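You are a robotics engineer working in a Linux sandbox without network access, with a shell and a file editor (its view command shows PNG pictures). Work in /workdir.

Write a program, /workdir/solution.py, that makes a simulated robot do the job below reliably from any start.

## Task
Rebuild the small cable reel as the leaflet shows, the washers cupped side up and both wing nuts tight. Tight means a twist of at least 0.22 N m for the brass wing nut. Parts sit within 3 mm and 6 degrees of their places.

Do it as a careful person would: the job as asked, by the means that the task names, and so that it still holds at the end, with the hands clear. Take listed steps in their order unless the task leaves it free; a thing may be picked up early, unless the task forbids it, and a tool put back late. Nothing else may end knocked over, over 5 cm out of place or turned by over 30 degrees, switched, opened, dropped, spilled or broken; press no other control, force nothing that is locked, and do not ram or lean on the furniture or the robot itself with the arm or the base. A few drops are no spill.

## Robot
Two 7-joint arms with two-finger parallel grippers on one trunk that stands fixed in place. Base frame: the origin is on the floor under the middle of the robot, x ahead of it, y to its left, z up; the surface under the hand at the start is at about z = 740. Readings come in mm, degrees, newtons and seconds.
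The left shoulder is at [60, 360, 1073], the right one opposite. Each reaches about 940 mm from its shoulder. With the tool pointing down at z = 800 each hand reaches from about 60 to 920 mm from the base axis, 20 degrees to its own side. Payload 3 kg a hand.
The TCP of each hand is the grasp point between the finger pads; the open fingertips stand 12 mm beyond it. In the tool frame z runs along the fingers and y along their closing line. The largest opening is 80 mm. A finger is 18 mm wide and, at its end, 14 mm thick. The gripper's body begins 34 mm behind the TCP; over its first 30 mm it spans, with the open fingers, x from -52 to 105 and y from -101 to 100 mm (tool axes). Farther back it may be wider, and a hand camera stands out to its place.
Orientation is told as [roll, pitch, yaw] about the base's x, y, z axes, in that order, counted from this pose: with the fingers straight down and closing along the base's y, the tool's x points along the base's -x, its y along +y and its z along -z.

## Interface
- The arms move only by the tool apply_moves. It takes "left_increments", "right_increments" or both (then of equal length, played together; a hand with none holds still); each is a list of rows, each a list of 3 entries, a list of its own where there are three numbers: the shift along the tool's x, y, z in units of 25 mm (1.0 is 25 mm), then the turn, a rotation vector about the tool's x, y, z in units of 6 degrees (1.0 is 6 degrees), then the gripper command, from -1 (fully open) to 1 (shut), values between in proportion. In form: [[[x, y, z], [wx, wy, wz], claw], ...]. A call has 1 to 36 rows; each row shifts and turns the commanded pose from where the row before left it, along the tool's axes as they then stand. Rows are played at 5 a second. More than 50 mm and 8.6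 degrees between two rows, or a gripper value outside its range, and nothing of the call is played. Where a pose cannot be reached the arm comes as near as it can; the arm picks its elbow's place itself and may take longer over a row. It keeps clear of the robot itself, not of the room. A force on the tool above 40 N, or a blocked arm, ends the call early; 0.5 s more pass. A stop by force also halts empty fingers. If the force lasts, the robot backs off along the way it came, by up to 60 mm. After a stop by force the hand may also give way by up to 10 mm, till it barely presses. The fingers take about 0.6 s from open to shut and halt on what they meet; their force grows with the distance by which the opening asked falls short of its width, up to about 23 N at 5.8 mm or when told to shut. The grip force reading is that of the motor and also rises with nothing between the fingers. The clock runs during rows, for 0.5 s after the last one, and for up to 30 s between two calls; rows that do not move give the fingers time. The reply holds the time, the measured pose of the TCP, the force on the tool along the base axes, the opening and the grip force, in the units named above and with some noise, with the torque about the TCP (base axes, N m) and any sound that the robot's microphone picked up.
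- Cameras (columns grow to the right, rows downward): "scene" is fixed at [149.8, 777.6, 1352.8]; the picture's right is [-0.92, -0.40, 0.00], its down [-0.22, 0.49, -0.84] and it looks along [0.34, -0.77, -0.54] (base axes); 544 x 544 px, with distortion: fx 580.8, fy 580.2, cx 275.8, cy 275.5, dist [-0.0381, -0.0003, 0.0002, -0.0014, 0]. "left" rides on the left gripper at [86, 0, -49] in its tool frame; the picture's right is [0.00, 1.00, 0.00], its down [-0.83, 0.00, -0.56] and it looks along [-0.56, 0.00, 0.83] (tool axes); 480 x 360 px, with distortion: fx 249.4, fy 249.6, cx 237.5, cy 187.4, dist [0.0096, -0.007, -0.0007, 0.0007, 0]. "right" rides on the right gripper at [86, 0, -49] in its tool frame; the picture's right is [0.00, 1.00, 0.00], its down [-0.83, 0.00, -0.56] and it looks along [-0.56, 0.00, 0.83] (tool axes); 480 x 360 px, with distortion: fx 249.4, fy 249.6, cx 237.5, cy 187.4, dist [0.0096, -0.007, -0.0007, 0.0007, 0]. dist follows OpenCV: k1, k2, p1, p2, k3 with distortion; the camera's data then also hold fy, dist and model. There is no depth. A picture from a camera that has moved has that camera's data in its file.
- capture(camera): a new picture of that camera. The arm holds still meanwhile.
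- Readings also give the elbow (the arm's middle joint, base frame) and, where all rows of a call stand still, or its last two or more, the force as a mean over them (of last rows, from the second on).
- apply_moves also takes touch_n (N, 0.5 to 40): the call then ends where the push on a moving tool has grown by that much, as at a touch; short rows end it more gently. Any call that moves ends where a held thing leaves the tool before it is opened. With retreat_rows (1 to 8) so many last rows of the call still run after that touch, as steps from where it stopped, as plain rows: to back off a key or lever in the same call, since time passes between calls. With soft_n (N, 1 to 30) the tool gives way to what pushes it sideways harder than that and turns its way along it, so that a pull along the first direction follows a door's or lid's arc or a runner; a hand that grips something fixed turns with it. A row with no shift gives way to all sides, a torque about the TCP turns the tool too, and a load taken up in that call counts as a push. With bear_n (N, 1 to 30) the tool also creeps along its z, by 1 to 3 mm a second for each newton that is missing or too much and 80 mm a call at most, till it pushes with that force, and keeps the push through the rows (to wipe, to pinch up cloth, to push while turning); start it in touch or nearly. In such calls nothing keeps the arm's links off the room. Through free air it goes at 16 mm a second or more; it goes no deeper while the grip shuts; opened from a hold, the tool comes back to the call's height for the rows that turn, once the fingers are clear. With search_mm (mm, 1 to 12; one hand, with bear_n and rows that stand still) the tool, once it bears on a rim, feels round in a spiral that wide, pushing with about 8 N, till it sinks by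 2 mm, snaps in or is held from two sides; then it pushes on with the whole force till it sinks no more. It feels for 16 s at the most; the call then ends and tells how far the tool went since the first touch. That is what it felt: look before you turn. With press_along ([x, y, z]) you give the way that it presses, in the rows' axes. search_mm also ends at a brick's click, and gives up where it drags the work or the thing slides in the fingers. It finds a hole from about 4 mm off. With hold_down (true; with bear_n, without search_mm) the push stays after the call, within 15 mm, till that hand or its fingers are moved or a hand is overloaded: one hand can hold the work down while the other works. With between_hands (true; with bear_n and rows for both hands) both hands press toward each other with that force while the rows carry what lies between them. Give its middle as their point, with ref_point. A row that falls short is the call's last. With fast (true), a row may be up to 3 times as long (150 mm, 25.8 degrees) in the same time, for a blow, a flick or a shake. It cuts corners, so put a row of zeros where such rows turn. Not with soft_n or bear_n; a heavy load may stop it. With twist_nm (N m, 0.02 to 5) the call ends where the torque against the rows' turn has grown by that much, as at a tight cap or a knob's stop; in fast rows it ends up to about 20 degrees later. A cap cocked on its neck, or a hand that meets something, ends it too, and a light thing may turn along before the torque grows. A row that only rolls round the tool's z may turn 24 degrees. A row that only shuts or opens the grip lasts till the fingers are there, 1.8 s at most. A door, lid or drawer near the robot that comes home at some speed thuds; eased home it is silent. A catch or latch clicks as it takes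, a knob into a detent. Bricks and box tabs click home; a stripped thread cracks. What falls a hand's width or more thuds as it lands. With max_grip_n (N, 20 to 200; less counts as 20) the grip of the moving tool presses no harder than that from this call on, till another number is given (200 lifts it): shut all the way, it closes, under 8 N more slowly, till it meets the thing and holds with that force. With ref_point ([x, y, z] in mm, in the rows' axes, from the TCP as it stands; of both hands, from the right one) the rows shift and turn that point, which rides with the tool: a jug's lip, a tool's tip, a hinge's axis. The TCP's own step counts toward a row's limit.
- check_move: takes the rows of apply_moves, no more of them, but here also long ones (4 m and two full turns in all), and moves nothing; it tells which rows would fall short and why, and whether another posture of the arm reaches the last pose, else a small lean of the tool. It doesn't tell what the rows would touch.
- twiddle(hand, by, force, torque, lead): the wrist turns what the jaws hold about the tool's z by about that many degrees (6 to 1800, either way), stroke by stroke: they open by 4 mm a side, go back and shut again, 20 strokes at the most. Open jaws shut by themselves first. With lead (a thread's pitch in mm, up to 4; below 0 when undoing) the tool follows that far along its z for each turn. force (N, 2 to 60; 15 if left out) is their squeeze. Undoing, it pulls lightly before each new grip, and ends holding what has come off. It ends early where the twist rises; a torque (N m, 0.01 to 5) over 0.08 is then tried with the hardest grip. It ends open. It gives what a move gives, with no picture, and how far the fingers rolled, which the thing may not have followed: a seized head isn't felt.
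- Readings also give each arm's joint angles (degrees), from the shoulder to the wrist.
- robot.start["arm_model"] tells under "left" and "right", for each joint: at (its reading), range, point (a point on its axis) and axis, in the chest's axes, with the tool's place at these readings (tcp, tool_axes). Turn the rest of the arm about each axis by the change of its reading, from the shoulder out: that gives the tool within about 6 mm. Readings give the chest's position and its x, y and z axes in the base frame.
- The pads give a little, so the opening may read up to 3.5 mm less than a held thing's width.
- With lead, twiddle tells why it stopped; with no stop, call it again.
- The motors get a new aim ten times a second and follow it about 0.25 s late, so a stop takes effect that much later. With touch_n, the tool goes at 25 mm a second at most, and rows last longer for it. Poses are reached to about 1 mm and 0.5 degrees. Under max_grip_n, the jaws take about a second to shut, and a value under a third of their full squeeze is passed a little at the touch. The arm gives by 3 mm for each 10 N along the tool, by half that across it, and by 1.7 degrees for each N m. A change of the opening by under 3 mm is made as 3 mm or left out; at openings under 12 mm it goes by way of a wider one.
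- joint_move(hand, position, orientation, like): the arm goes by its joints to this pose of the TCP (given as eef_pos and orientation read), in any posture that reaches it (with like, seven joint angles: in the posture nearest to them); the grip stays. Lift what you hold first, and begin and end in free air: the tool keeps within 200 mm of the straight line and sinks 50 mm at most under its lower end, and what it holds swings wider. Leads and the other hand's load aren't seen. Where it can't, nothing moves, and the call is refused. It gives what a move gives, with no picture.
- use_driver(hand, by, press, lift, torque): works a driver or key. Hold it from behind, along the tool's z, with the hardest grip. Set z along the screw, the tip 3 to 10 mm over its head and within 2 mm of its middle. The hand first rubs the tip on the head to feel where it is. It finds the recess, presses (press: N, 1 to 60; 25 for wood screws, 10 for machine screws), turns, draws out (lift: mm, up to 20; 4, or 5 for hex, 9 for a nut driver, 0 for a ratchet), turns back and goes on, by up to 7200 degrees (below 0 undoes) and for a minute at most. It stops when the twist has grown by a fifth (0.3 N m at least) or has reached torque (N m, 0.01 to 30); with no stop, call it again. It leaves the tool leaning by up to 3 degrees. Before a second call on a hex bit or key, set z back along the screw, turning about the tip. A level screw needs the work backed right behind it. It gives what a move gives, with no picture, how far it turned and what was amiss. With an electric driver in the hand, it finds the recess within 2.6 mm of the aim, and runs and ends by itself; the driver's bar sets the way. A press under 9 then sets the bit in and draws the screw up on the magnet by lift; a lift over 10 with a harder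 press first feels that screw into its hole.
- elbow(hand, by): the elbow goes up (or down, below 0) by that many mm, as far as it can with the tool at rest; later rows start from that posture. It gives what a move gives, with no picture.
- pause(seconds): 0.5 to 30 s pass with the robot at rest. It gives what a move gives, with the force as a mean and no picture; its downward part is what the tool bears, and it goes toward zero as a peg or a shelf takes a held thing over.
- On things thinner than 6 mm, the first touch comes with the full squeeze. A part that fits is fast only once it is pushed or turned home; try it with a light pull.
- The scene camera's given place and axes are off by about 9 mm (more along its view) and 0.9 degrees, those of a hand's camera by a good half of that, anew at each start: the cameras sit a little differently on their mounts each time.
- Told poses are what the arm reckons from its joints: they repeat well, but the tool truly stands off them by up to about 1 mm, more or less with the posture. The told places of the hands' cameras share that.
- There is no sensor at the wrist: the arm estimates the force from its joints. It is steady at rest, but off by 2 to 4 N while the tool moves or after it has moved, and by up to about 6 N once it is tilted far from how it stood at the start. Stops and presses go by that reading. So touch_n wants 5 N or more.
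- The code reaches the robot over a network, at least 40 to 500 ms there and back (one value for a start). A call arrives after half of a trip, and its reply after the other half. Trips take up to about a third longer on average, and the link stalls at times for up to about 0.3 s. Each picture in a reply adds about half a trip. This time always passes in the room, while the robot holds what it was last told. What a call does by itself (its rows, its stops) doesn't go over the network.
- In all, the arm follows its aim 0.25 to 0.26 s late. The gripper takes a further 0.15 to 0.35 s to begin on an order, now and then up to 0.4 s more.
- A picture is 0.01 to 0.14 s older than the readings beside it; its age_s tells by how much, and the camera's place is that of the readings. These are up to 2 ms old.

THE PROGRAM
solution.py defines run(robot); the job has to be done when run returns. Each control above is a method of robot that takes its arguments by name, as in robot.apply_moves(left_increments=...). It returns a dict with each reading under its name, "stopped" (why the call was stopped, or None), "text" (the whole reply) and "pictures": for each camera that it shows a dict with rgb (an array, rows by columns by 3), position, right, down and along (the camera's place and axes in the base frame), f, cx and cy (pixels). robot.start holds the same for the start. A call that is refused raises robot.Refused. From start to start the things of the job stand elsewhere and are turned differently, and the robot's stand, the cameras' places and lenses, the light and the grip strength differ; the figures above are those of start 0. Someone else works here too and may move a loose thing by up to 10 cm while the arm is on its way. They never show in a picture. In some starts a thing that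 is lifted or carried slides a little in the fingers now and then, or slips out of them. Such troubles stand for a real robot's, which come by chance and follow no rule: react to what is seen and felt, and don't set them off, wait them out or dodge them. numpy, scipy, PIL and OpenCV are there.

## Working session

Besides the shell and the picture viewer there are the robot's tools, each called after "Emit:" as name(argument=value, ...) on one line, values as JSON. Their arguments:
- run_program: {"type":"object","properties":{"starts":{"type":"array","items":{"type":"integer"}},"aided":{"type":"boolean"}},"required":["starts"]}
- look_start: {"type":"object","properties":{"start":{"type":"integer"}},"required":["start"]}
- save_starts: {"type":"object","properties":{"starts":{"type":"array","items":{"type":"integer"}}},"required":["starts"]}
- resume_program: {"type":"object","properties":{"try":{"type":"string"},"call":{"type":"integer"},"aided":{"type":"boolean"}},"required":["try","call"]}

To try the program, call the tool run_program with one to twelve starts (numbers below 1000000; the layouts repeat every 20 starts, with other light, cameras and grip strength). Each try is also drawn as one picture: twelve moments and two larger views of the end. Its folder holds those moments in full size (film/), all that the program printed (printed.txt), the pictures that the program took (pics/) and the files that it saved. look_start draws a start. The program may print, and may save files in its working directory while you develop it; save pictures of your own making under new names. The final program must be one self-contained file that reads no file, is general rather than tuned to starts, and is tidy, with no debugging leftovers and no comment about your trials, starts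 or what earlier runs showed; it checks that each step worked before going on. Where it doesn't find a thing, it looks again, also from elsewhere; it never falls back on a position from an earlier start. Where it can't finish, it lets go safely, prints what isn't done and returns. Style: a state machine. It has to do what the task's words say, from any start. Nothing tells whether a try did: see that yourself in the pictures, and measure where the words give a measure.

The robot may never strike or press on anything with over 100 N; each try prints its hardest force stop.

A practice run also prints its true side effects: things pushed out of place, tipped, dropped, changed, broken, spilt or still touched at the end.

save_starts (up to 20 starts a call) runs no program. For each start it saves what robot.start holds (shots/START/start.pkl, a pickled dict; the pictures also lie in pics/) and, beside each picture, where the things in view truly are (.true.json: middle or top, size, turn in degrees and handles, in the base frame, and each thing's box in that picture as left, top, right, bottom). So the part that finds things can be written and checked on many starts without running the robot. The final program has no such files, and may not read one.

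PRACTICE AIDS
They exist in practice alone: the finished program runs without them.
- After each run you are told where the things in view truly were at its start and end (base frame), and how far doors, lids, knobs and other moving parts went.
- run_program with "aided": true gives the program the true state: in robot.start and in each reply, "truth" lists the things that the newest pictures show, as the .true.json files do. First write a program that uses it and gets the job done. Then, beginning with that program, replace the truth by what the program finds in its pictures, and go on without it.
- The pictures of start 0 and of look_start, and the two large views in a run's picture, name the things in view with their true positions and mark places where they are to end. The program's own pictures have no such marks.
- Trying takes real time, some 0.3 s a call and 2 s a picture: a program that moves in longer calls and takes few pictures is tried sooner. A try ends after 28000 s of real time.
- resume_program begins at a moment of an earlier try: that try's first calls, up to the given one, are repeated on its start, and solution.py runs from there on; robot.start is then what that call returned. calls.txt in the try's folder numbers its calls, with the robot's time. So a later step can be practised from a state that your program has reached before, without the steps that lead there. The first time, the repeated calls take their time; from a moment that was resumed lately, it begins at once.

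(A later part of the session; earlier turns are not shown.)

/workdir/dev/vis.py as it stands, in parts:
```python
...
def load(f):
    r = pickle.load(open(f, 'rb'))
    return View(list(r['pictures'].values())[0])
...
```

```bash
cd /workdir; grep -E "#(159|16[0-5]|17[5-7]|18[6-9]|19[0-3]|20[0-3]) " runs/032_start5/log.txt | cut -c1-260; grep -n "RELEASE\|release" runs/032_start5/log.txt | head; cat runs/032_start5/printed.txt | tail -20 | cut -c1-400
```

```text
   #159 t268.6 apply r n7 p[441.9,-371.2,810.1] o[-0.2,-0.3,40.3] F[-1.3,0.8,1.1] T[-0.23,-0.24,0.01] g34.0/32.8 j[-97,-38,109,152,73,38,-92] e[163,-153,1304] 
   #160 t270.0 apply r n4 p[440.5,-368.3,798.3] o[-0.2,0.2,39.8] F[-0.1,0.3,1.0] T[-0.18,-0.23,0.06] g34.0/32.8 j[-99,-40,112,151,75,37,-92] e[170,-149,1296] 
   #161 t272.8 apply r n11 p[440.5,-370.4,779.0] o[0.2,0.0,39.8] F[-4.2,-0.6,6.7] T[-0.11,-0.2,0.04] g34.0/33.6 j[-103,-42,117,150,79,37,-95] e[186,-145,1284] {'touch_n': 20.0}
   #162 t274.4 apply r n5 p[440.9,-370.2,807.2] o[0.3,0.2,39.8] F[-2.0,0.4,1.3] T[-0.12,-0.26,-0.11] g33.8/32.8 j[-97,-39,110,152,73,38,-91] e[165,-152,1302] 
   #163 capture right
   #164 t279.1 apply r n19 p[481.2,-336.0,848.4] o[-0.1,-0.1,163.2] F[-0.9,0.8,1.2] T[-0.15,-0.14,0.07] g33.8/32.5 j[-104,-17,113,150,36,28,-186] e[163,-257,1365] 
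   #165 t281.2 apply r n11 p[481.1,-335.4,849.6] o[0.1,36.5,163.4] F[-1.2,2.9,0.2] T[-0.17,-0.11,-0.12] g33.8/31.5 j[-114,-25,127,166,3,-33,-145] e[194,-223,1337] 
   #175 capture right
   #176 t305.4 apply r n19 p[479.9,-332.7,848.5] o[0.1,0.0,163.2] F[-1.7,0.1,1.7] T[-0.09,-0.29,0.08] g33.6/32.2 j[-114,-11,122,152,24,24,-176] e[166,-293,1374] 
   #177 t307.1 apply r n11 p[479.6,-333.0,848.9] o[-0.3,36.4,163.3] F[-1.0,3.6,1.6] T[-0.26,-0.08,-0.2] g33.6/31.8 j[-112,-27,124,167,-1,-33,-141] e[192,-215,1334] 
   #186 t327.5 apply r n5 p[440.1,-369.8,806.1] o[-0.1,-0.3,40.4] F[-1.7,0.4,0.3] T[0.01,-0.09,-0.03] g33.6/32.0 j[-58,16,47,156,-43,17,-11] e[185,-448,1361] 
   #187 capture right
   #188 t332.4 apply r n19 p[479.6,-334.4,852.3] o[0.4,0.1,163.5] F[-1.0,0.8,-0.2] T[-0.24,-0.2,-0.12] g33.6/32.0 j[-78,24,74,149,-46,32,-127] e[169,-486,1354] 
   #189 t335.3 apply r n11 p[480.2,-334.8,812.7] o[0.6,55.9,163.6] F[-0.2,5.5,1.7] T[-0.11,0.01,-0.4] g33.6/32.8 j[-50,22,53,158,-150,56,-23] e[216,-442,1348] 
   #190 t336.5 apply r n3 p[479.5,-333.9,809.2] o[-0.2,56.2,163.5] F[-1.1,6.0,2.0] T[-0.11,0.03,-0.4] g33.6/32.8 j[-50,23,53,158,-152,57,-24] e[219,-450,1344] 
   #191 t338.3 apply r n6 p[479.7,-334.3,801.6] o[-0.2,56.2,163.5] F[-1.6,7.5,1.5] T[-0.18,-0.06,-0.44] g33.6/32.2 j[-50,25,51,158,-152,58,-24] e[227,-457,1336] {'touch_n': 5.0}
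   #192 t339.5 apply r n1 p[479.7,-334.3,801.6] o[-0.2,56.2,163.5] F[-1.5,7.5,1.6] T[-0.18,-0.06,-0.44] g51.7/0.1 j[-50,25,51,158,-152,58,-24] e[227,-456,1336] 
   #193 t341.5 apply r n7 p[479.9,-333.8,871.3] o[-0.2,56.2,163.5] F[0.0,5.5,2.1] T[-0.21,0.01,-0.47] g51.7/0.1 j[-54,1,62,159,-146,39,-14] e[145,-354,1388] 
   #200 t356.0 apply r n9 p[481.7,-336.4,796.7] o[-0.1,-0.1,48.1] F[-1.3,0.7,2.1] T[-0.21,-0.06,0.05] g45.8/0.0 j[-33,18,29,149,-32,17,-22] e[223,-416,1350] {'touch_n': 5.0}
   #201 t357.7 apply r n1 p[481.7,-336.2,796.9] o[0.1,-0.1,48.7] F[-0.3,0.4,2.0] T[-0.08,-0.05,0.03] g34.4/33.0 j[-33,18,30,149,-32,17,-22] e[223,-417,1350] 
   #202 t359.3 apply r n5 p[481.9,-336.2,820.8] o[0.1,-0.1,48.7] F[-0.6,1.7,1.0] T[-0.25,-0.1,-0.11] g34.4/33.1 j[-38,14,36,151,-24,20,-28] e[200,-407,1364] 
   #203 capture right
TROUBLE flip_washer 165 the right hand did not get through: out of reach
TROUBLE flip_washer 177 the right hand did not get through: out of reach
END take_top
```

```bash
cd /workdir; cat src/c_parts.py
```

```text
# ---------------------------------------------------------------- the parts (mm)

TABLE = 740.0
BOARD_HEIGHT = 9.0
FLANGE_RADIUS, FLANGE_THICKNESS = 100.0, 12.0
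SLOT_CIRCLE, BOLT_OFFSET = 58.0, 34.0
BASE_HEIGHT = 17.0
STAND_HEIGHT = 44.0
BOLT_LENGTH = 109.0
STAVE_BODY, STAVE_WIDTH, STAVE_THICKNESS = 80.0, 46.0, 12.0
TENON_LENGTH, TENON_WIDTH = 11.0, 28.0
WASHER_RADIUS, WASHER_HEIGHT = 18.0, 5.0
RACK_HEIGHT = 12.0
RACK_PLACES = [(x, y) for x in (-60.0, 60.0) for y in (-68.0, 0.0, 68.0)]
PEG_ROW, PEG_PLACES, PEG_HEIGHT = -112.0, (82.0, 30.0, -27.0, -80.0), 15.0
STAND_PLACE, STAND_RADIUS = 45.0, 42.5

LYING_FLAT = (15, 15, 0, 0, 0, 10)


def slot_pose(flange, number):
    """Slot 0 lies behind a bolt; x points outward."""
    return flange @ Pose(SLOT_CIRCLE * toward(60.0 * number), yaw=60.0 * number)


def bolt_pose(flange, number):
    return flange @ Pose(BOLT_OFFSET * toward(180.0 * number))


def bolt_blocks(base):
    return [block(bolt_pose(base, k), (-5, -5, 0), (5, 5, BOLT_LENGTH + 1)) for k in (0, 1)]


def stave_blocks(stave):
    return [block(stave, (-7.5, -24.5, -1), (7.5, 24.5, STAVE_BODY + 1)),
            block(stave, (-7.5, -15.5, -TENON_LENGTH - 1), (7.5, 15.5, STAVE_BODY + TENON_LENGTH + 1))]


class Flange(Model):
    """Origin in the middle of the upper face, x along the bolts."""

    def __init__(self, slots=range(6), holes=False):
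        edges = [circle((0, 0, 0), 10.7, 14, True)]
        edges += [rectangle(slot_pose(Pose((0, 0, 0)), k), 6.35, 14.3, True) for k in slots]
        edges += [circle((k * BOLT_OFFSET, 0, 0), 4.4, 8, True) for k in (-1, 1) if holes]
        self.openings = np.vstack(edges)
        self.rim = circle((0, 0, 0), FLANGE_RADIUS - 0.3, 100, False)

    def plane(self, view):
        return view.rgb[..., 2]

    def outline(self, eye):
        rim = self.rim.copy()
        wall_seen = (rim[:, :2] @ eye[:2] / FLANGE_RADIUS - FLANGE_RADIUS) / max(eye[2], 1.0)
        rim[wall_seen > 0, 2] = -FLANGE_THICKNESS
        return np.vstack([self.openings, rim[(wall_seen <= 0) | (wall_seen > 0.25)]])


def slot_contrast(view, pose):
    """How much darker the six slots are than the wood between them."""
    ring = np.array([turn(yaw=30.0 * k) @ (SLOT_CIRCLE + k % 2 * d, (1 - k % 2) * d, 0) for k in range(12) for d in (-8, 0, 8)])
    light = view.sample(view.blue, pose.out(ring)).reshape(6, 2, 3).mean(2)
    return float(np.mean(light[:, 1] - light[:, 0]))


def find_flange(view, near, half, model=Flange(), blocks=()):
    """A flange whose face lies at the height of the pose near; of its six like yaws, the nearest to that pose's."""
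    cell = 4.0
    values, valid, points = view.plan(view.greyness, near.pos, half, cell)
    radius = np.hypot(*cell_grid(125.0, cell))
    score = match(values, valid, (radius > 70) & (radius < 95), (radius > 107) & (radius < 125))
    best, best_share = None, 0.55
    for i, j in peaks(score, 4, 15):
        guesses = [Pose(points[i, j] + (x, y, 0), yaw=near.yaw + yaw) for x in (-6, 0, 6) for y in (-6, 0, 6) for yaw in range(-30, 30, 3)]
        guess = max(guesses, key=lambda pose: slot_contrast(view, pose))
        pose, share = fit(model, [view], guess, (15, 15, 3, 0, 0, 10), (10, 7, 4, 2, 1.5), blocks)
        if share > best_share and abs(pose.pos[2] - near.pos[2]) < 24:
            best, best_share = pose, share
    return best


def agree(views, flange):
    """Shifts the camera on its hand till the views show the flange in about one place; gives that pose."""
    sightings = [(view, find_flange(view, flange, 150.0)) for view in views]
    rows = [np.c_[np.eye(3), -view.told.axes, seen.pos - flange.pos] for view, seen in sightings if seen]
    system = np.vstack(rows + [np.c_[np.diag([0.01, 0.01, 0.05, 0.1, 0.1, 0.1]), np.zeros(6)]])
    shifts = np.linalg.lstsq(system[:, :6], system[:, 6], rcond=None)[0]
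    views[0].hand.camera_fix[:3] += shifts[3:]
    return flange.shifted(shifts[:3])


def bolt_contrast(views, flange):
    """How plainly the views show two bolts that stand on the flange's x axis."""
    total = []
    for view, k in itertools.product(views, (0, 1)):
        shank = bolt_pose(flange, k).out(np.outer(np.linspace(3, BOLT_LENGTH - 5, 30), UP))
        side = np.cross(UP, shank[0] - view.camera.pos)
        side *= 7.0 / max(norm(side), 1e-6)
        left, middle, right = (np.stack([view.sample(view.log[..., c], shank + s * side) for c in range(3)], 1) for s in (-1, 0, 1))
        total.append(np.median(np.minimum(np.abs(middle - left).max(1), np.abs(middle - right).max(1))))
    return np.mean(total)


def along_bolts(views, flange):
    """The flange's pose, turned by whole slots so that x runs through its two bolts."""
    return max((flange.turned(yaw) for yaw in (0, 60, -60)), key=lambda pose: bolt_contrast(views, pose))


def along_holes(views, flange):
    """The flange's pose, turned by whole slots so that x runs through its two bolt holes."""
    def light(pose):
        return sum(view.sample(view.blue, np.array([bolt_pose(pose, k).pos for k in (0, 1)])).sum() for view in views)
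    return min((flange.turned(yaw) for yaw in (0, 60, -60)), key=light)


class Board(Model):
    """Origin in the middle of the upper face, x along the long side."""

    def outline(self, eye):
        return rectangle(Pose((0, 0, 0)), 150.0, 110.0, False, 8.0)


def find_board(view, middle, half):
    """A board whose face lies at the height of middle."""
    cell = 5.0
    values, valid, points = view.plan(view.yellowness, middle, half, cell)
    values = np.clip((values - np.median(values[valid])) / 0.05, 0.0, 1.0).astype(np.float32) * valid
    values = cv2.morphologyEx(cv2.medianBlur(values, 3), cv2.MORPH_CLOSE, np.ones((11, 11)))
    x, y = cell_grid(215.0, cell)
    yaws = np.arange(-90.0, 90.0, 4.0)
    scores = []
    for yaw in yaws:
        c, s, _ = toward(yaw)
        outside = np.maximum(np.abs(c * x + s * y) - 150.0, np.abs(c * y - s * x) - 110.0)
        scores.append(match(values, valid, outside < -2, (outside > 2) & (outside < 24)))
    scores = np.array(scores)
    for i, j in peaks(scores.max(0), 2, 35):
        board, share = fit(Board(), [view], Pose(points[i, j], yaw=yaws[scores[:, i, j].argmax()]), LYING_FLAT, (8, 4, 2, 1.5))
        dbg("  board", board.pos, board.yaw, share)
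        if share > 0.55:
            return board
    return None


def rack_poses(board):
    return [board @ Pose((x, y, RACK_HEIGHT)) for x, y in RACK_PLACES]


class Stave(Model):
    """Origin between the lower shoulders, x through the thickness, y along the width."""

    def __init__(self, sunk):
        self.sunk = sunk

    def outline(self, eye):
        half, wide, narrow = STAVE_THICKNESS / 2, STAVE_WIDTH / 2 - 0.15, TENON_WIDTH / 2 - 0.15
        near = half if eye[0] > 0 else -half
        low, high = 2.0 - TENON_LENGTH, STAVE_BODY + TENON_LENGTH - 2.0
        edges = []
        for side in (-1, 1):
            out = (0, side, 0)
            for y, z0, z1 in ((wide, 0, STAVE_BODY), (narrow, STAVE_BODY + 4, high), (narrow, low, 0)):
                if z0 < 0 and self.sunk:
                    continue
                x = -near if side * eye[1] > y else near
                edges.append(segment((x, side * y, z0), (x, side * y, z1), out, 2.5))
            edges.append(segment((near, side * narrow, 0), (near, side * wide, 0), -UP, 2.0))
            edges.append(segment((-near, side * (narrow + 2), STAVE_BODY), (-near, side * wide, STAVE_BODY), UP, 2.5))
        if not self.sunk:
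            edges.append(segment((near, -narrow, low), (near, narrow, low), -UP, 2.0, 2.5))
        return np.vstack(edges)


class OpenReel(Flange):
    """The bolted flange with staves in some of its slots, seen from above."""

    def __init__(self, filled):
        super().__init__([k for k in range(6) if k not in filled])
        self.staves = [slot_pose(Pose((0, 0, 0)), k) for k in filled]

    def outline(self, eye):
        return np.vstack([super().outline(eye)] + [placed(Stave(True).outline(stave.into(eye))[::3], stave) for stave in self.staves])


class Drum(Model):
    """The bolted flange with all its staves, seen from the side."""
    either_way = True

    def plane(self, view):
        return view.rgb[..., 2]

    def outline(self, eye):
        staves = [slot_pose(Pose((0, 0, 0)), k) for k in range(6)]
        edges = [Flange(()).outline(eye)[14:]]
        for stave in staves:
            if stave.into(eye)[0] > 20:
                edges.append(placed(segment((6, -23, 0), (6, 23, 0), -UP, 2.0), stave))
                edges += [placed(segment((6, y, 0), (6, y, 25), (0, y / 23, 0), 2.0), stave) for y in (-22.85, 22.85) if np.sign(y) * stave.into(eye)[1] < 23]
        edges = np.vstack(edges)
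        return edges[edges[:, :2] @ eye[:2] > -20.0 * norm(eye[:2])]


def is_taken(view, place, blocks=()):
    """Whether a stave stands in this slot."""
    if not view.sees(place.out([(0, 0, 0), (0, 0, STAVE_BODY)])).all():
        raise Trouble("a slot is out of sight")
    beside = place.out([(0, y, z) for y in (-18, 18) for z in (0, STAVE_BODY / 2, STAVE_BODY)])
    return view.sample(view.brown, beside).mean() > 0.6 and fit(Stave(True), [view], place, (1, 1, 1, 1, 1, 1), (3, 2, 1.5), blocks)[1] > 0.55


class Washer(Model):
    """Origin in the middle of the rim, z out of the hollow."""

    def __init__(self):
        self.rim = circle((0, 0, 0), WASHER_RADIUS, 48, False)

    def plane(self, view):
        return view.rgb[..., 2] - view.rgb[..., 0] + 80.0

    def outline(self, eye):
        return self.rim


def find_washers(view, middle, half, blocks=()):
    """Poses of the washers that lie level at about the height of middle."""
    cell = 2.0
    values, valid, points = view.plan(view.greyness, middle, half, cell)
    radius = np.hypot(*cell_grid(28.0, cell))
    score = match(values, valid, (radius > 7) & (radius < 15), (radius > 21) & (radius < 28))
    washers = []
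    for i, j in peaks(score - 0.12, 6, 12):
        washer, share = fit(Washer(), [view], Pose(points[i, j]), (5, 5, 3, 0, 0, 0), (4, 2, 1.5), blocks)
        if share > 0.7 and abs(washer.pos[2] - middle[2]) < 15:
            washers.append(washer)
    return washers


# A wing nut's origin is the middle of its foot; x runs along the wings and z along the bore.
WING_OUTLINE = [(7.0, 3.5), (9.3, 3.4), (14.4, 6.1), (19.3, 13.0), (18.8, 18.7), (16.0, 20.6), (11.1, 19.7), (6.5, 12.3)]
NUT_PARTS = [np.vstack([circle((0, 0, 0), 8.1, 16, True), circle((0, 0, 11.2), 7.0, 16, True)])[:, :3]]
NUT_PARTS += [np.array([(side * x, y, z) for x, z in WING_OUTLINE for y in (-1.65, 1.65)]) for side in (-1, 1)]
NUT_MIDDLE = vec(0, 0, 10.0)
NUT_SPAN, WING_TIP_HEIGHT = 38.6, 16.0


def brass_patches(view, least):
    """For each patch of brass colour with at least so many pixels: its middle pixel and its mask."""
    brassiness = view.brassiness
    mask = (brassiness > 0.53) & (view.log[..., 0] > view.log[..., 1]) & (view.rgb[..., 1] > 25)
    mask = cv2.morphologyEx(mask.astype(np.uint8), cv2.MORPH_CLOSE, np.ones((5, 5)))
    count, labels, stats, middles = cv2.connectedComponentsWithStats(mask)
    patches = [(middles[k], labels == k) for k in range(1, count) if stats[k, cv2.CC_STAT_AREA] >= least]
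    return [(middle, mask) for middle, mask in patches if np.percentile(brassiness[mask], 90) > 0.68]


def is_brass(view, point):
    return any(norm(middle - view.project(point)) < 15.0 for middle, _ in brass_patches(view, 40))


class Silhouette:
    """The patch of brass that a view shows nearest to a point, to be compared with a wing nut in some pose."""

    def __init__(self, view, point, within):
        self.view = view
        scale = view.focal[0] / norm(point - view.camera.pos)
        expected = view.project(point)
        patches = [patch for patch in brass_patches(view, 60 * scale ** 2) if norm(patch[0] - expected) < within * scale]
        if not patches:
            raise Trouble("the wing nut is not where it was")
        self.middle, mask = min(patches, key=lambda patch: norm(patch[0] - expected))
        self.size = 2 * round(30 * scale)
        self.corner = np.round(self.middle).astype(int) - self.size // 2
        near = cv2.dilate(mask.astype(np.uint8), np.ones((5, 5)))
        self.brass = self.window(np.clip((view.brassiness - 0.39) / 0.28, 0, 1) * near)
        self.valid = self.window(np.ones(mask.shape))

    def window(self, image):
        shift = np.float32([[1, 0, -self.corner[0]], [0, 1, -self.corner[1]]])
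        return cv2.warpAffine(image.astype(np.float32), shift, (self.size, self.size))

    def difference(self, nut):
        fine = 3
        drawing = np.zeros((fine * self.size, fine * self.size), np.uint8)
        for part in NUT_PARTS:
            pixels = (self.view.project(nut.out(part)) - self.corner + 0.5) * fine - 0.5
            cv2.fillConvexPoly(drawing, cv2.convexHull(np.round(16 * pixels).astype(np.int32)), 255, cv2.LINE_AA, 4)
        drawing = cv2.resize(drawing, (self.size, self.size), interpolation=cv2.INTER_AREA).astype(np.float32) / 255
        return ((cv2.GaussianBlur(drawing, (0, 0), 1.0) - self.brass) * self.valid).ravel()


def nut_misfit(silhouettes, nut):
    return sum((s.difference(nut) ** 2).sum() for s in silhouettes) / sum(s.brass.sum() for s in silhouettes)


def fit_nut(silhouettes, nut, freedom, rounds=10):
    """Moves the nut about its middle till it covers the silhouettes; gives its pose and the share of them that is missed."""
    spread = np.array(freedom, float)
    middle, step = nut @ Pose(NUT_MIDDLE), np.zeros(6)

    def posed(values):
        return middle.nudged(values) @ Pose(-NUT_MIDDLE)

    def misses(values):
        return np.concatenate([s.difference(posed(values)) for s in silhouettes])

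    probes = np.diag([0.3, 0.3, 0.3, 1.5, 1.5, 1.5])
    for _ in range(rounds):
        slopes = np.stack([(misses(step + probe) - misses(step - probe)) / (2 * probe.sum()) for probe in probes], 1)
        step -= np.linalg.solve(slopes.T @ slopes + np.diag(2.0 / spread ** 2), slopes.T @ misses(step) + 2.0 * step / spread ** 2)
    return posed(step), nut_misfit(silhouettes, posed(step))


def find_nut(views, point):
    """The pose of the wing nut near the point, standing or lying, from views of it from two sides."""
    silhouettes = [Silhouette(view, point, 25.0) for view in views]
    middle = crossing([(s.view, s.middle) for s in silhouettes])
    postures = [turn(yaw=yaw) for yaw in range(0, 180, 15)]
    postures += [turn(tilt, 0, yaw) @ turn(yaw=roll) for yaw in range(0, 360, 15) for tilt, roll in ((90, -25), (90, 0), (90, 25), (120, 0))]
    guesses = sorted((Pose(middle, axes) @ Pose(-NUT_MIDDLE) for axes in postures), key=lambda nut: nut_misfit(silhouettes, nut))
    nut, misfit = min((fit_nut(silhouettes, guess, (9, 9, 9, 30, 30, 30)) for guess in guesses[:3]), key=lambda result: result[1])
    dbg("  nut found", nut.out(NUT_MIDDLE), nut.tilt, nut.yaw, nut.axes[2, 0], misfit)
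    if misfit > 0.2:
        raise Trouble("the brass thing does not look like a wing nut")
    return nut


# ---------------------------------------------------------------- room for the hand

def lattice(xs, ys, zs):
    return np.array(list(itertools.product(xs, ys, zs)), float)


def slab(pose, half_x, half_y, height=0.0):
    return pose.out(lattice((-half_x, half_x), (-half_y, half_y), (height,)))


def disc(middle, radius):
    return circle(middle, radius, 24, True)[:, :3]


HAND_BODY = np.vstack([lattice(np.linspace(-30, 30, 7), np.linspace(-100, 100, 21), (-34, -64, -94)),
                       lattice(np.linspace(-50, 105, 16), (-24, -12, 0, 12, 24), (-34, -64)),
                       disc((0, 0, -125), 55.0), disc((0, 0, -165), 55.0), circle((0, 0, -WRIST_BEHIND), WRIST_SWEEP, 72, True)[:, :3]])
FINGER = np.vstack([lattice(np.linspace(-9, 9, 7), np.linspace(0, 14, 6), (FINGERTIP, 1.0)),
                    lattice(np.linspace(-12, 12, 7), (0, 7, 14, 21, 28), (-10, -22))])


class Relief:
    """How high the things on the table stand, on a grid of one millimetre."""
    CORNER, SIZE = vec(100, -750), (1000, 1500)

    def __init__(self, solids):
        self.fine = np.full(self.SIZE, TABLE, np.float32)
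        for points in sorted(solids, key=lambda points: points[:, 2].max()):
            cv2.fillConvexPoly(self.fine, cv2.convexHull(self.cells(points)[:, ::-1].copy()), float(points[:, 2].max()))
        self.coarse = cv2.dilate(self.fine, cv2.getStructuringElement(cv2.MORPH_ELLIPSE, (17, 17)))

    def cells(self, points):
        return np.clip(np.round(points[..., :2] - self.CORNER), 0, np.subtract(self.SIZE, 1)).astype(np.int32)

    def above(self, points, heights=None):
        """How far the lowest of the points, along their last axis but one, is above what lies under it."""
        cells = self.cells(points)
        return (points[..., 2] - (self.fine if heights is None else heights)[cells[..., 0], cells[..., 1]]).min(-1)

    def hit(self, view, pixel, height):
        """Where the pixel's ray first comes that near to what lies under it."""
        points = view.camera.pos + np.arange(60.0, 900.0)[:, None] * view.ray(pixel)
        return points[np.argmax(np.r_[self.above(points[:-1, None]) < height, True])]

    def room(self, tool, *gaps):
        """How far the hand could sink from this pose, with its fingers that far apart."""
        fingers = np.vstack([(FINGER + (0, gap / 2, 0)) * (1, side, 1) for gap in gaps for side in (-1, 1)])
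        return float(min(self.above(tool.out(fingers)), self.above(tool.out(HAND_BODY), self.coarse) - 4.0))
```

```bash
cd /workdir; ls shots | head -50 | tr '\n' ' '; python3 - <<'E'
import json,glob
f=glob.glob('shots/0/**/*scene*.true.json',recursive=True)[0]
d=json.load(open(f))
print(type(d)); 
for t in (d if isinstance(d,list) else d.get('things')):
    if any(k in t['name'] for k in ('leaf','board','flange')): print(t)
for s in range(20):
    f=glob.glob(f'shots/{s}/**/*scene*.true.json',recursive=True)[0]
    d=json.load(open(f)); d=d if isinstance(d,list) else d['things']
    g=lambda n:[t for t in d if n in t['name']]
    print(s,[(t['name'][:8],[round(x) for x in t['centre'][:2]],t['yaw']) for n in ('leaflet','flange') for t in g(n)])
E
```

```text
0 1 10 11 12 13 14 15 16 17 18 19 2 3 4 5 6 7 8 9 <class 'dict'>
{'name': 'bolted reel flange', 'centre': [456.0, 15.0, 803.0], 'size': [200.0, 200.0, 126.0], 'yaw': 45.0, 'tilt': 0, 'foot_top_z': [740.0, 866.0], 'box': [236, 241, 351, 342]}
{'name': 'loose reel flange', 'centre': [477.0, -260.0, 790.0], 'size': [200.0, 200.0, 12.0], 'yaw': -90.0, 'tilt': 0, 'foot_top_z': [784.0, 796.0], 'box': [286, 190, 382, 239]}
{'name': 'flange board', 'centre': [432.0, -260.0, 762.0], 'size': [220.0, 300.0, 44.0], 'yaw': -90.0, 'tilt': 0, 'foot_top_z': [740.0, 784.0], 'box': [267, 211, 434, 279]}
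{'name': 'stave board', 'centre': [455.0, 300.0, 750.0], 'size': [220.0, 300.0, 21.0], 'yaw': -85.0, 'tilt': 0, 'foot_top_z': [740.0, 761.0], 'box': [78, 345, 340, 515]}
{'name': 'leaflet', 'centre': [741.0, 78.0, 873.0], 'size': [420.0, 193.0, 265.0], 'yaw': -93.0, 'tilt': 0, 'foot_top_z': [740.0, 1005.0], 'box': [-5, 113, 239, 378]}
0 [('leaflet', [741, 78], -93.0), ('bolted r', [456, 15], 45.0), ('loose re', [477, -260], -90.0), ('flange b', [432, -260], -90.0)]
1 [('leaflet', [854, -38], -91.0), ('bolted r', [568, 23], -95.0), ('loose re', [599, -234], -82.0), ('flange b', [554, -240], -82.0)]
2 [('leaflet', [770, 56], -88.0), ('bolted r', [451, 83], -68.0), ('loose re', [543, -191], -88.0), ('flange b', [498, -193], -88.0)]
3 [('bolted r', [615, 16], -177.0), ('loose re', [679, -261], -90.0), ('flange b', [634, -261], -90.0)]
4 [('bolted r', [661, 43], -59.0), ('loose re', [659, -265], -88.0), ('flange b', [614, -267], -88.0)]
5 [('leaflet', [745, -95], -93.0), ('bolted r', [429, -28], -24.0), ('loose re', [481, -335], -104.0), ('flange b', [438, -324], -104.0)]
6 [('leaflet', [788, 3], -89.0), ('bolted r', [463, -34], 68.0), ('loose re', [527, -310], -90.0), ('flange b', [482, -310], -90.0)]
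7 [('leaflet', [744, 85], -91.0), ('bolted r', [465, 36], -150.0), ('loose re', [511, -265], -91.0), ('flange b', [466, -264], -91.0)]
8 [('leaflet', [798, 111], -85.0), ('bolted r', [460, 69], -46.0), ('loose re', [514, -201], -90.0), ('flange b', [469, -201], -90.0)]
9 [('leaflet', [738, 150], -95.0), ('bolted r', [430, 15], 177.0), ('loose re', [469, -263], -79.0), ('flange b', [425, -272], -79.0)]
10 [('bolted r', [745, 25], -67.0), ('loose re', [777, -260], -90.0), ('flange b', [732, -260], -90.0)]
11 [('bolted r', [506, 104], 116.0), ('loose re', [547, -195], -91.0), ('flange b', [502, -194], -91.0)]
12 [('leaflet', [806, -10], -85.0), ('bolted r', [425, 27], 19.0), ('loose re', [564, -256], -88.0), ('flange b', [519, -257], -88.0)]
13 [('leaflet', [820, -41], -86.0), ('bolted r', [541, 10], -174.0), ('loose re', [578, -236], -85.0), ('flange b', [533, -240], -85.0)]
14 [('bolted r', [620, -7], -171.0), ('loose re', [670, -259], -90.0), ('flange b', [625, -259], -90.0)]
15 [('leaflet', [755, -31], -91.0), ('bolted r', [454, -19], 108.0), ('loose re', [506, -303], -97.0), ('flange b', [461, -297], -97.0)]
16 [('leaflet', [733, -8], -91.0), ('bolted r', [385, -83], -62.0), ('loose re', [510, -349], -89.0), ('flange b', [465, -350], -89.0)]
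17 [('leaflet', [801, 108], -87.0), ('bolted r', [502, 104], 116.0), ('loose re', [531, -185], -87.0), ('flange b', [486, -187], -87.0)]
18 [('leaflet', [756, 10], -96.0), ('bolted r', [483, -88], 31.0), ('loose re', [476, -367], -94.0), ('flange b', [431, -364], -94.0)]
19 [('leaflet', [886, -46], -90.0), ('bolted r', [598, -18], -18.0), ('loose re', [635, -360], -110.0), ('flange b', [592, -344], -110.0)]
```

View /workdir/start0/pics/000_scene.png

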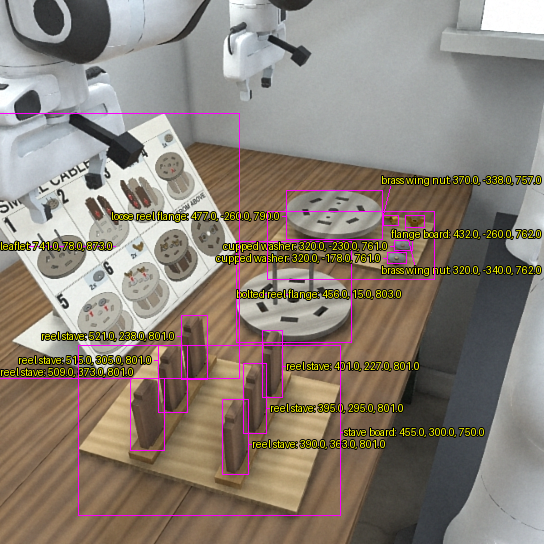

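```bash
cd /workdir; cat dev/ed.py; cat src/b_vision.py
```

```text
import os; os.chdir('/workdir')
def sub(p, a, b):
    p='src/'+p+'.py'; s=open(p).read(); assert s.count(a)==1, (p, a, s.count(a)); open(p,'w').write(s.replace(a,b))
def span(p, a, b, new):
    p='src/'+p+'.py'; s=open(p).read(); i=s.index(a); j=s.index(b,i) if b else len(s); open(p,'w').write(s[:i]+new+s[j:])


# ---------------------------------------------------------------- seeing

class Pose:
    """Place and axes of a thing."""

    def __init__(self, pos, axes=None, yaw=0.0):
        self.pos = np.array(pos, float)
        self.axes = turn(yaw=yaw) if axes is None else np.array(axes, float)

    @property
    def yaw(self):
        return heading(self.axes[:, 0])

    @property
    def tilt(self):
        return math.degrees(math.acos(min(1.0, max(-1.0, self.axes[2, 2]))))

    def out(self, points):
        return np.asarray(points, float) @ self.axes.T + self.pos

    def into(self, points):
        return (np.asarray(points, float) - self.pos) @ self.axes

    def __matmul__(self, other):
        return Pose(self.out(other.pos), self.axes @ other.axes)

    def inverse(self):
        return Pose(-self.pos @ self.axes, self.axes.T)

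    def shifted(self, shift):
        return Pose(self.pos + shift, self.axes)

    def raised(self, rise):
        return self.shifted(rise * UP)

    def at(self, height):
        return Pose(at_height(self.pos, height), self.axes)

    def backed(self, distance):
        """Drawn back along its own z."""
        return self.shifted(-distance * self.axes[:, 2])

    def turned(self, yaw):
        """Turned about its own z."""
        return Pose(self.pos, self.axes @ turn(yaw=yaw))

    def nudged(self, step):
        """Shifted and turned along its own axes."""
        return Pose(self.out(step[:3]), self.axes @ spin(step[3:6]))


def camera_pose(picture):
    u, _, vt = np.linalg.svd(np.array([picture["right"], picture["down"], picture["along"]], float).T)
    return Pose(picture["position"], u @ vt)


def block(pose, low, high):
    """A box that hides what is behind it."""
    return pose, np.array(low, float), np.array(high, float)


class View:
    """A picture of a hand's camera, and how the room maps into it."""

    def __init__(self, picture, hand):
        self.hand = hand
        self.rgb = cv2.GaussianBlur(np.asarray(picture["rgb"], np.float32), (0, 0), 0.6)
        self.log = np.log(self.rgb + 6.0) - hand.colour_cast
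        self.tool = Pose(hand.true_pos, camera_pose(picture).axes @ hand.mount.axes.T)
        self.told = self.tool @ hand.mount
        self.focal = vec(picture["f"], picture.get("fy", picture["f"]))
        self.centre = vec(picture["cx"], picture["cy"])
        self.dist = np.array(picture.get("dist", np.zeros(5)), float)
        self.fingers = []
        for sign in (1, -1):
            for x, near, far, z0, z1 in ((10.5, -1.5, 15.5, -13.5, 13.5), (12.5, 0.0, 29.0, -60.0, -9.0)):
                y0, y1 = sorted((sign * (hand.gap / 2 + near), sign * (hand.gap / 2 + far)))
                self.fingers.append(block(self.tool, (-x, y0, z0), (x, y1, z1)))

    @property
    def camera(self):
        return self.told.nudged(self.hand.camera_fix)

    def project(self, points, camera=None):
        q = (camera or self.camera).into(points)
        depth = np.maximum(q[..., 2], 1e-3)
        x, y = np.clip(q[..., 0] / depth, -2, 2), np.clip(q[..., 1] / depth, -2, 2)
        k1, k2, p1, p2, k3 = self.dist
        r = np.minimum(x * x + y * y, 2.0)
        radial = 1 + r * (k1 + r * (k2 + r * k3))
        return np.stack([x * radial + 2 * p1 * x * y + p2 * (r + 2 * x * x),
                         y * radial + p1 * (r + 2 * y * y) + 2 * p2 * x * y], -1) * self.focal + self.centre

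    def ray(self, pixel):
        lens = np.array([[self.focal[0], 0, self.centre[0]], [0, self.focal[1], self.centre[1]], [0, 0, 1]])
        flat = cv2.undistortPoints(np.asarray(pixel, float).reshape(1, 1, 2), lens, self.dist).ravel()
        return self.camera.axes @ np.r_[flat, 1.0] / math.hypot(norm(flat), 1.0)

    def on_level(self, pixel, z):
        eye, ray = self.camera.pos, self.ray(pixel)
        return eye + ray * (z - eye[2]) / min(ray[2], -1e-3)

    def sees(self, points, blocks=()):
        """Which of the points are in the picture and behind neither a finger nor one of the blocks."""
        camera = self.camera
        pixels = self.project(points, camera)
        rows, columns = self.rgb.shape[:2]
        seen = np.all((pixels > 4) & (pixels < (columns - 5, rows - 5)), -1) & (camera.into(points)[..., 2] > 10)
        for pose, low, high in (*self.fingers, *blocks):
            eye = pose.into(camera.pos)
            ray = pose.into(points) - eye
            ray = np.where(np.abs(ray) < 1e-6, 1e-6, ray)
            a, b = (low - eye) / ray, (high - eye) / ray
            enter, leave = np.minimum(a, b).max(-1), np.maximum(a, b).min(-1)
            seen &= ~((enter < leave) & (enter < 1.0) & (leave > 0.0))
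        return seen

    def sample(self, image, points):
        return pick_pixels(image, self.project(points))

    def plan(self, image, middle, half, cell):
        """The image as seen from straight above at the height of middle: values, where they hold, and their places."""
        ticks = np.arange(-half, half + cell / 2, cell)
        x, y = np.meshgrid(middle[0] + ticks, middle[1] + ticks, indexing="ij")
        points = np.stack([x, y, np.full_like(x, middle[2])], -1)
        return self.sample(image, points), self.sees(points), points

    @property
    def blue(self):
        return self.log[..., 2]

    @property
    def brassiness(self):
        return self.log[..., 1] - self.log[..., 2]

    @property
    def greyness(self):
        return self.log[..., 2] - self.log[..., 0]

    @property
    def yellowness(self):
        return self.log[..., 1] - 0.55 * self.log[..., 0] - 0.45 * self.log[..., 2]

    @property
    def brown(self):
        """1 where the picture shows dark wood, as of the staves and the table."""
        smooth = cv2.GaussianBlur(np.dstack([self.greyness, self.yellowness]), (0, 0), 1.5)
        return ((smooth[..., 0] < -0.16) & (smooth[..., 1] < 0.006)).astype(np.float32)


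def crossing(sightings):
    """The point nearest to the rays of these (view, pixel) pairs."""
    across = [np.eye(3) - np.outer(view.ray(pixel), view.ray(pixel)) for view, pixel in sightings]
    return np.linalg.solve(sum(across), sum(a @ view.camera.pos for a, (view, _) in zip(across, sightings)))


def pick_pixels(image, pixels):
    return map_coordinates(image, [pixels[..., 1], pixels[..., 0]], order=1, mode="nearest")


def segment(a, b, bright, spacing=3.0, margin=1.5):
    """Rows of an outline: point, direction of the edge, direction of its brighter side."""
    a, b = np.array(a, float), np.array(b, float)
    length = norm(b - a)
    along = (b - a) / length
    steps = np.linspace(margin, length - margin, max(2, round(length / spacing)))
    return np.c_[a + steps[:, None] * along, np.tile(np.r_[along, bright], (len(steps), 1))]


def circle(middle, radius, count, bright_outside):
    angles = np.arange(count) * 2 * np.pi / count
    out = np.stack([np.cos(angles), np.sin(angles), 0 * angles], 1)
    return np.c_[np.asarray(middle, float) + radius * out, np.cross(UP, out), out if bright_outside else -out]


def rectangle(pose, half_x, half_y, bright_outside, spacing=3.0):
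    sign = 1 if bright_outside else -1
    sides = [segment((k * half_x, -half_y, 0), (k * half_x, half_y, 0), (k * sign, 0, 0), spacing, 2.5) for k in (-1, 1)]
    sides += [segment((-half_x, k * half_y, 0), (half_x, k * half_y, 0), (0, k * sign, 0), spacing, 2.5) for k in (-1, 1)]
    return placed(np.vstack(sides), pose)


def placed(outline, pose):
    return np.c_[pose.out(outline[:, :3]), outline[:, 3:6] @ pose.axes.T, outline[:, 6:] @ pose.axes.T]


def find_edges(view, image, outline, reach, either_way=False):
    """Looks across each piece of the outline for its edge; gives pixels, normals and which were found."""
    points = outline[:, :3]
    pixels = view.project(points)
    along = view.project(points + outline[:, 3:6]) - pixels
    along /= np.maximum(np.linalg.norm(along, axis=1, keepdims=True), 1e-9)
    normal = np.stack([-along[:, 1], along[:, 0]], 1)
    normal *= np.sign((normal * (view.project(points + outline[:, 6:]) - pixels)).sum(1))[:, None]
    offsets = np.arange(-reach - 1.25, reach + 1.26, 0.25)
    line = pixels[:, None] + offsets[None, :, None] * normal[:, None]
    profile = sum(pick_pixels(image, line + k * along[:, None]) for k in (-1, 0, 1)) / 3
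    slope, offsets = (profile[:, 8:] - profile[:, :-8]) / 2.0, offsets[4:-4]
    if either_way:
        slope = np.abs(slope)
    peak = (slope[:, 1:-1] >= slope[:, :-2]) & (slope[:, 1:-1] >= slope[:, 2:])
    best = 1 + (peak * slope[:, 1:-1] * np.exp(-0.5 * (offsets[1:-1] / reach) ** 2)).argmax(1)
    index = np.arange(len(points))
    before, top, after = slope[index, best - 1], slope[index, best], slope[index, best + 1]
    fine = np.clip(0.5 * (before - after) / np.minimum(before - 2 * top + after, -1e-9), -1, 1)
    found = peak[index, best - 1] & (top > 0.025 * np.median(profile, 1).clip(20.0))
    return pixels + (offsets[best] + 0.25 * fine)[:, None] * normal, normal, found


class Model:
    """The edges of a thing that a camera at a given place can see, and the colour plane that shows them."""
    either_way = False

    def plane(self, view):
        return view.rgb[..., 1]

    def outline(self, eye):
        raise NotImplementedError


def fit(model, views, pose, freedom, reaches=(6, 3, 2, 1.5), blocks=(), camera_freedom=None):
    """Moves the pose till the model's edges lie on those in the views; gives it with the share of edges that match.

    freedom tells how far the pose may be off along and about its own axes (0: not at all).
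    With camera_freedom the place of the camera on its hand is corrected too.
    """
    hand = views[0].hand
    spread = np.r_[freedom, np.zeros(6) if camera_freedom is None else camera_freedom].astype(float)
    free = spread > 0
    state = np.r_[np.zeros(6), hand.camera_fix]
    share = 0.0
    for reach in reaches:
        now, sightings, expected = pose.nudged(state), [], 0
        for view in views:
            outline = model.outline(now.into(view.camera.pos))
            outline = outline[view.sees(now.out(outline[:, :3]), blocks)]
            pixels, normals, found = find_edges(view, model.plane(view), placed(outline, now), reach, model.either_way)
            sightings.append((view, outline[found, :3], pixels[found], normals[found]))
            expected += len(outline)
        if sum(len(s[1]) for s in sightings) < 12:
            return pose, 0.0

        def misses(values):
            trial = state.copy()
            trial[free] = values
            there = pose.nudged(trial)
            return np.concatenate([((view.project(there.out(points), view.told.nudged(trial[6:])) - pixels) * normals).sum(1)
                                   for view, points, pixels, normals in sightings])

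        soft = max(0.3, reach / 4)
        for _ in range(4):
            values = state[free]
            miss = misses(values)
            slopes = np.stack([(misses(values + 0.01 * unit) - miss) / 0.01 for unit in np.eye(len(values))], 1)
            weight = 1 / (1 + (miss / soft) ** 2) / (2.5 * soft) ** 2
            state[free] -= np.linalg.solve(slopes.T @ (slopes * weight[:, None]) + np.diag(spread[free] ** -2.0),
                                           slopes.T @ (weight * miss) + values / spread[free] ** 2)
        hand.camera_fix = state[6:].copy()
        share = float((np.abs(misses(state[free])) < 0.8).sum() / expected)
    return pose.nudged(state), share


def match(values, valid, inner, outer):
    """For each cell of a plan, the mean under the inner mask less the mean under the outer one."""
    weight = valid.astype(np.float32)
    means = []
    for mask in (inner, outer):
        kernel = mask.astype(np.float32) / mask.sum()
        cover = cv2.filter2D(weight, -1, kernel, borderType=cv2.BORDER_CONSTANT)
        total = cv2.filter2D(values.astype(np.float32) * weight, -1, kernel, borderType=cv2.BORDER_CONSTANT)
        means.append(np.where(cover > 0.5, total / np.maximum(cover, 1e-3), np.nan))
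    return np.nan_to_num(means[0] - means[1], nan=-1.0)


def peaks(score, count, radius):
    score, found = score.copy(), []
    for _ in range(count):
        i, j = np.unravel_index(score.argmax(), score.shape)
        if score[i, j] <= 0:
            break
        found.append((i, j))
        score[max(0, i - radius):i + radius + 1, max(0, j - radius):j + radius + 1] = -1
    return found


def cell_grid(half, cell):
    ticks = np.arange(-round(half / cell), round(half / cell) + 1) * cell
    return np.meshgrid(ticks, ticks, indexing="ij")
```

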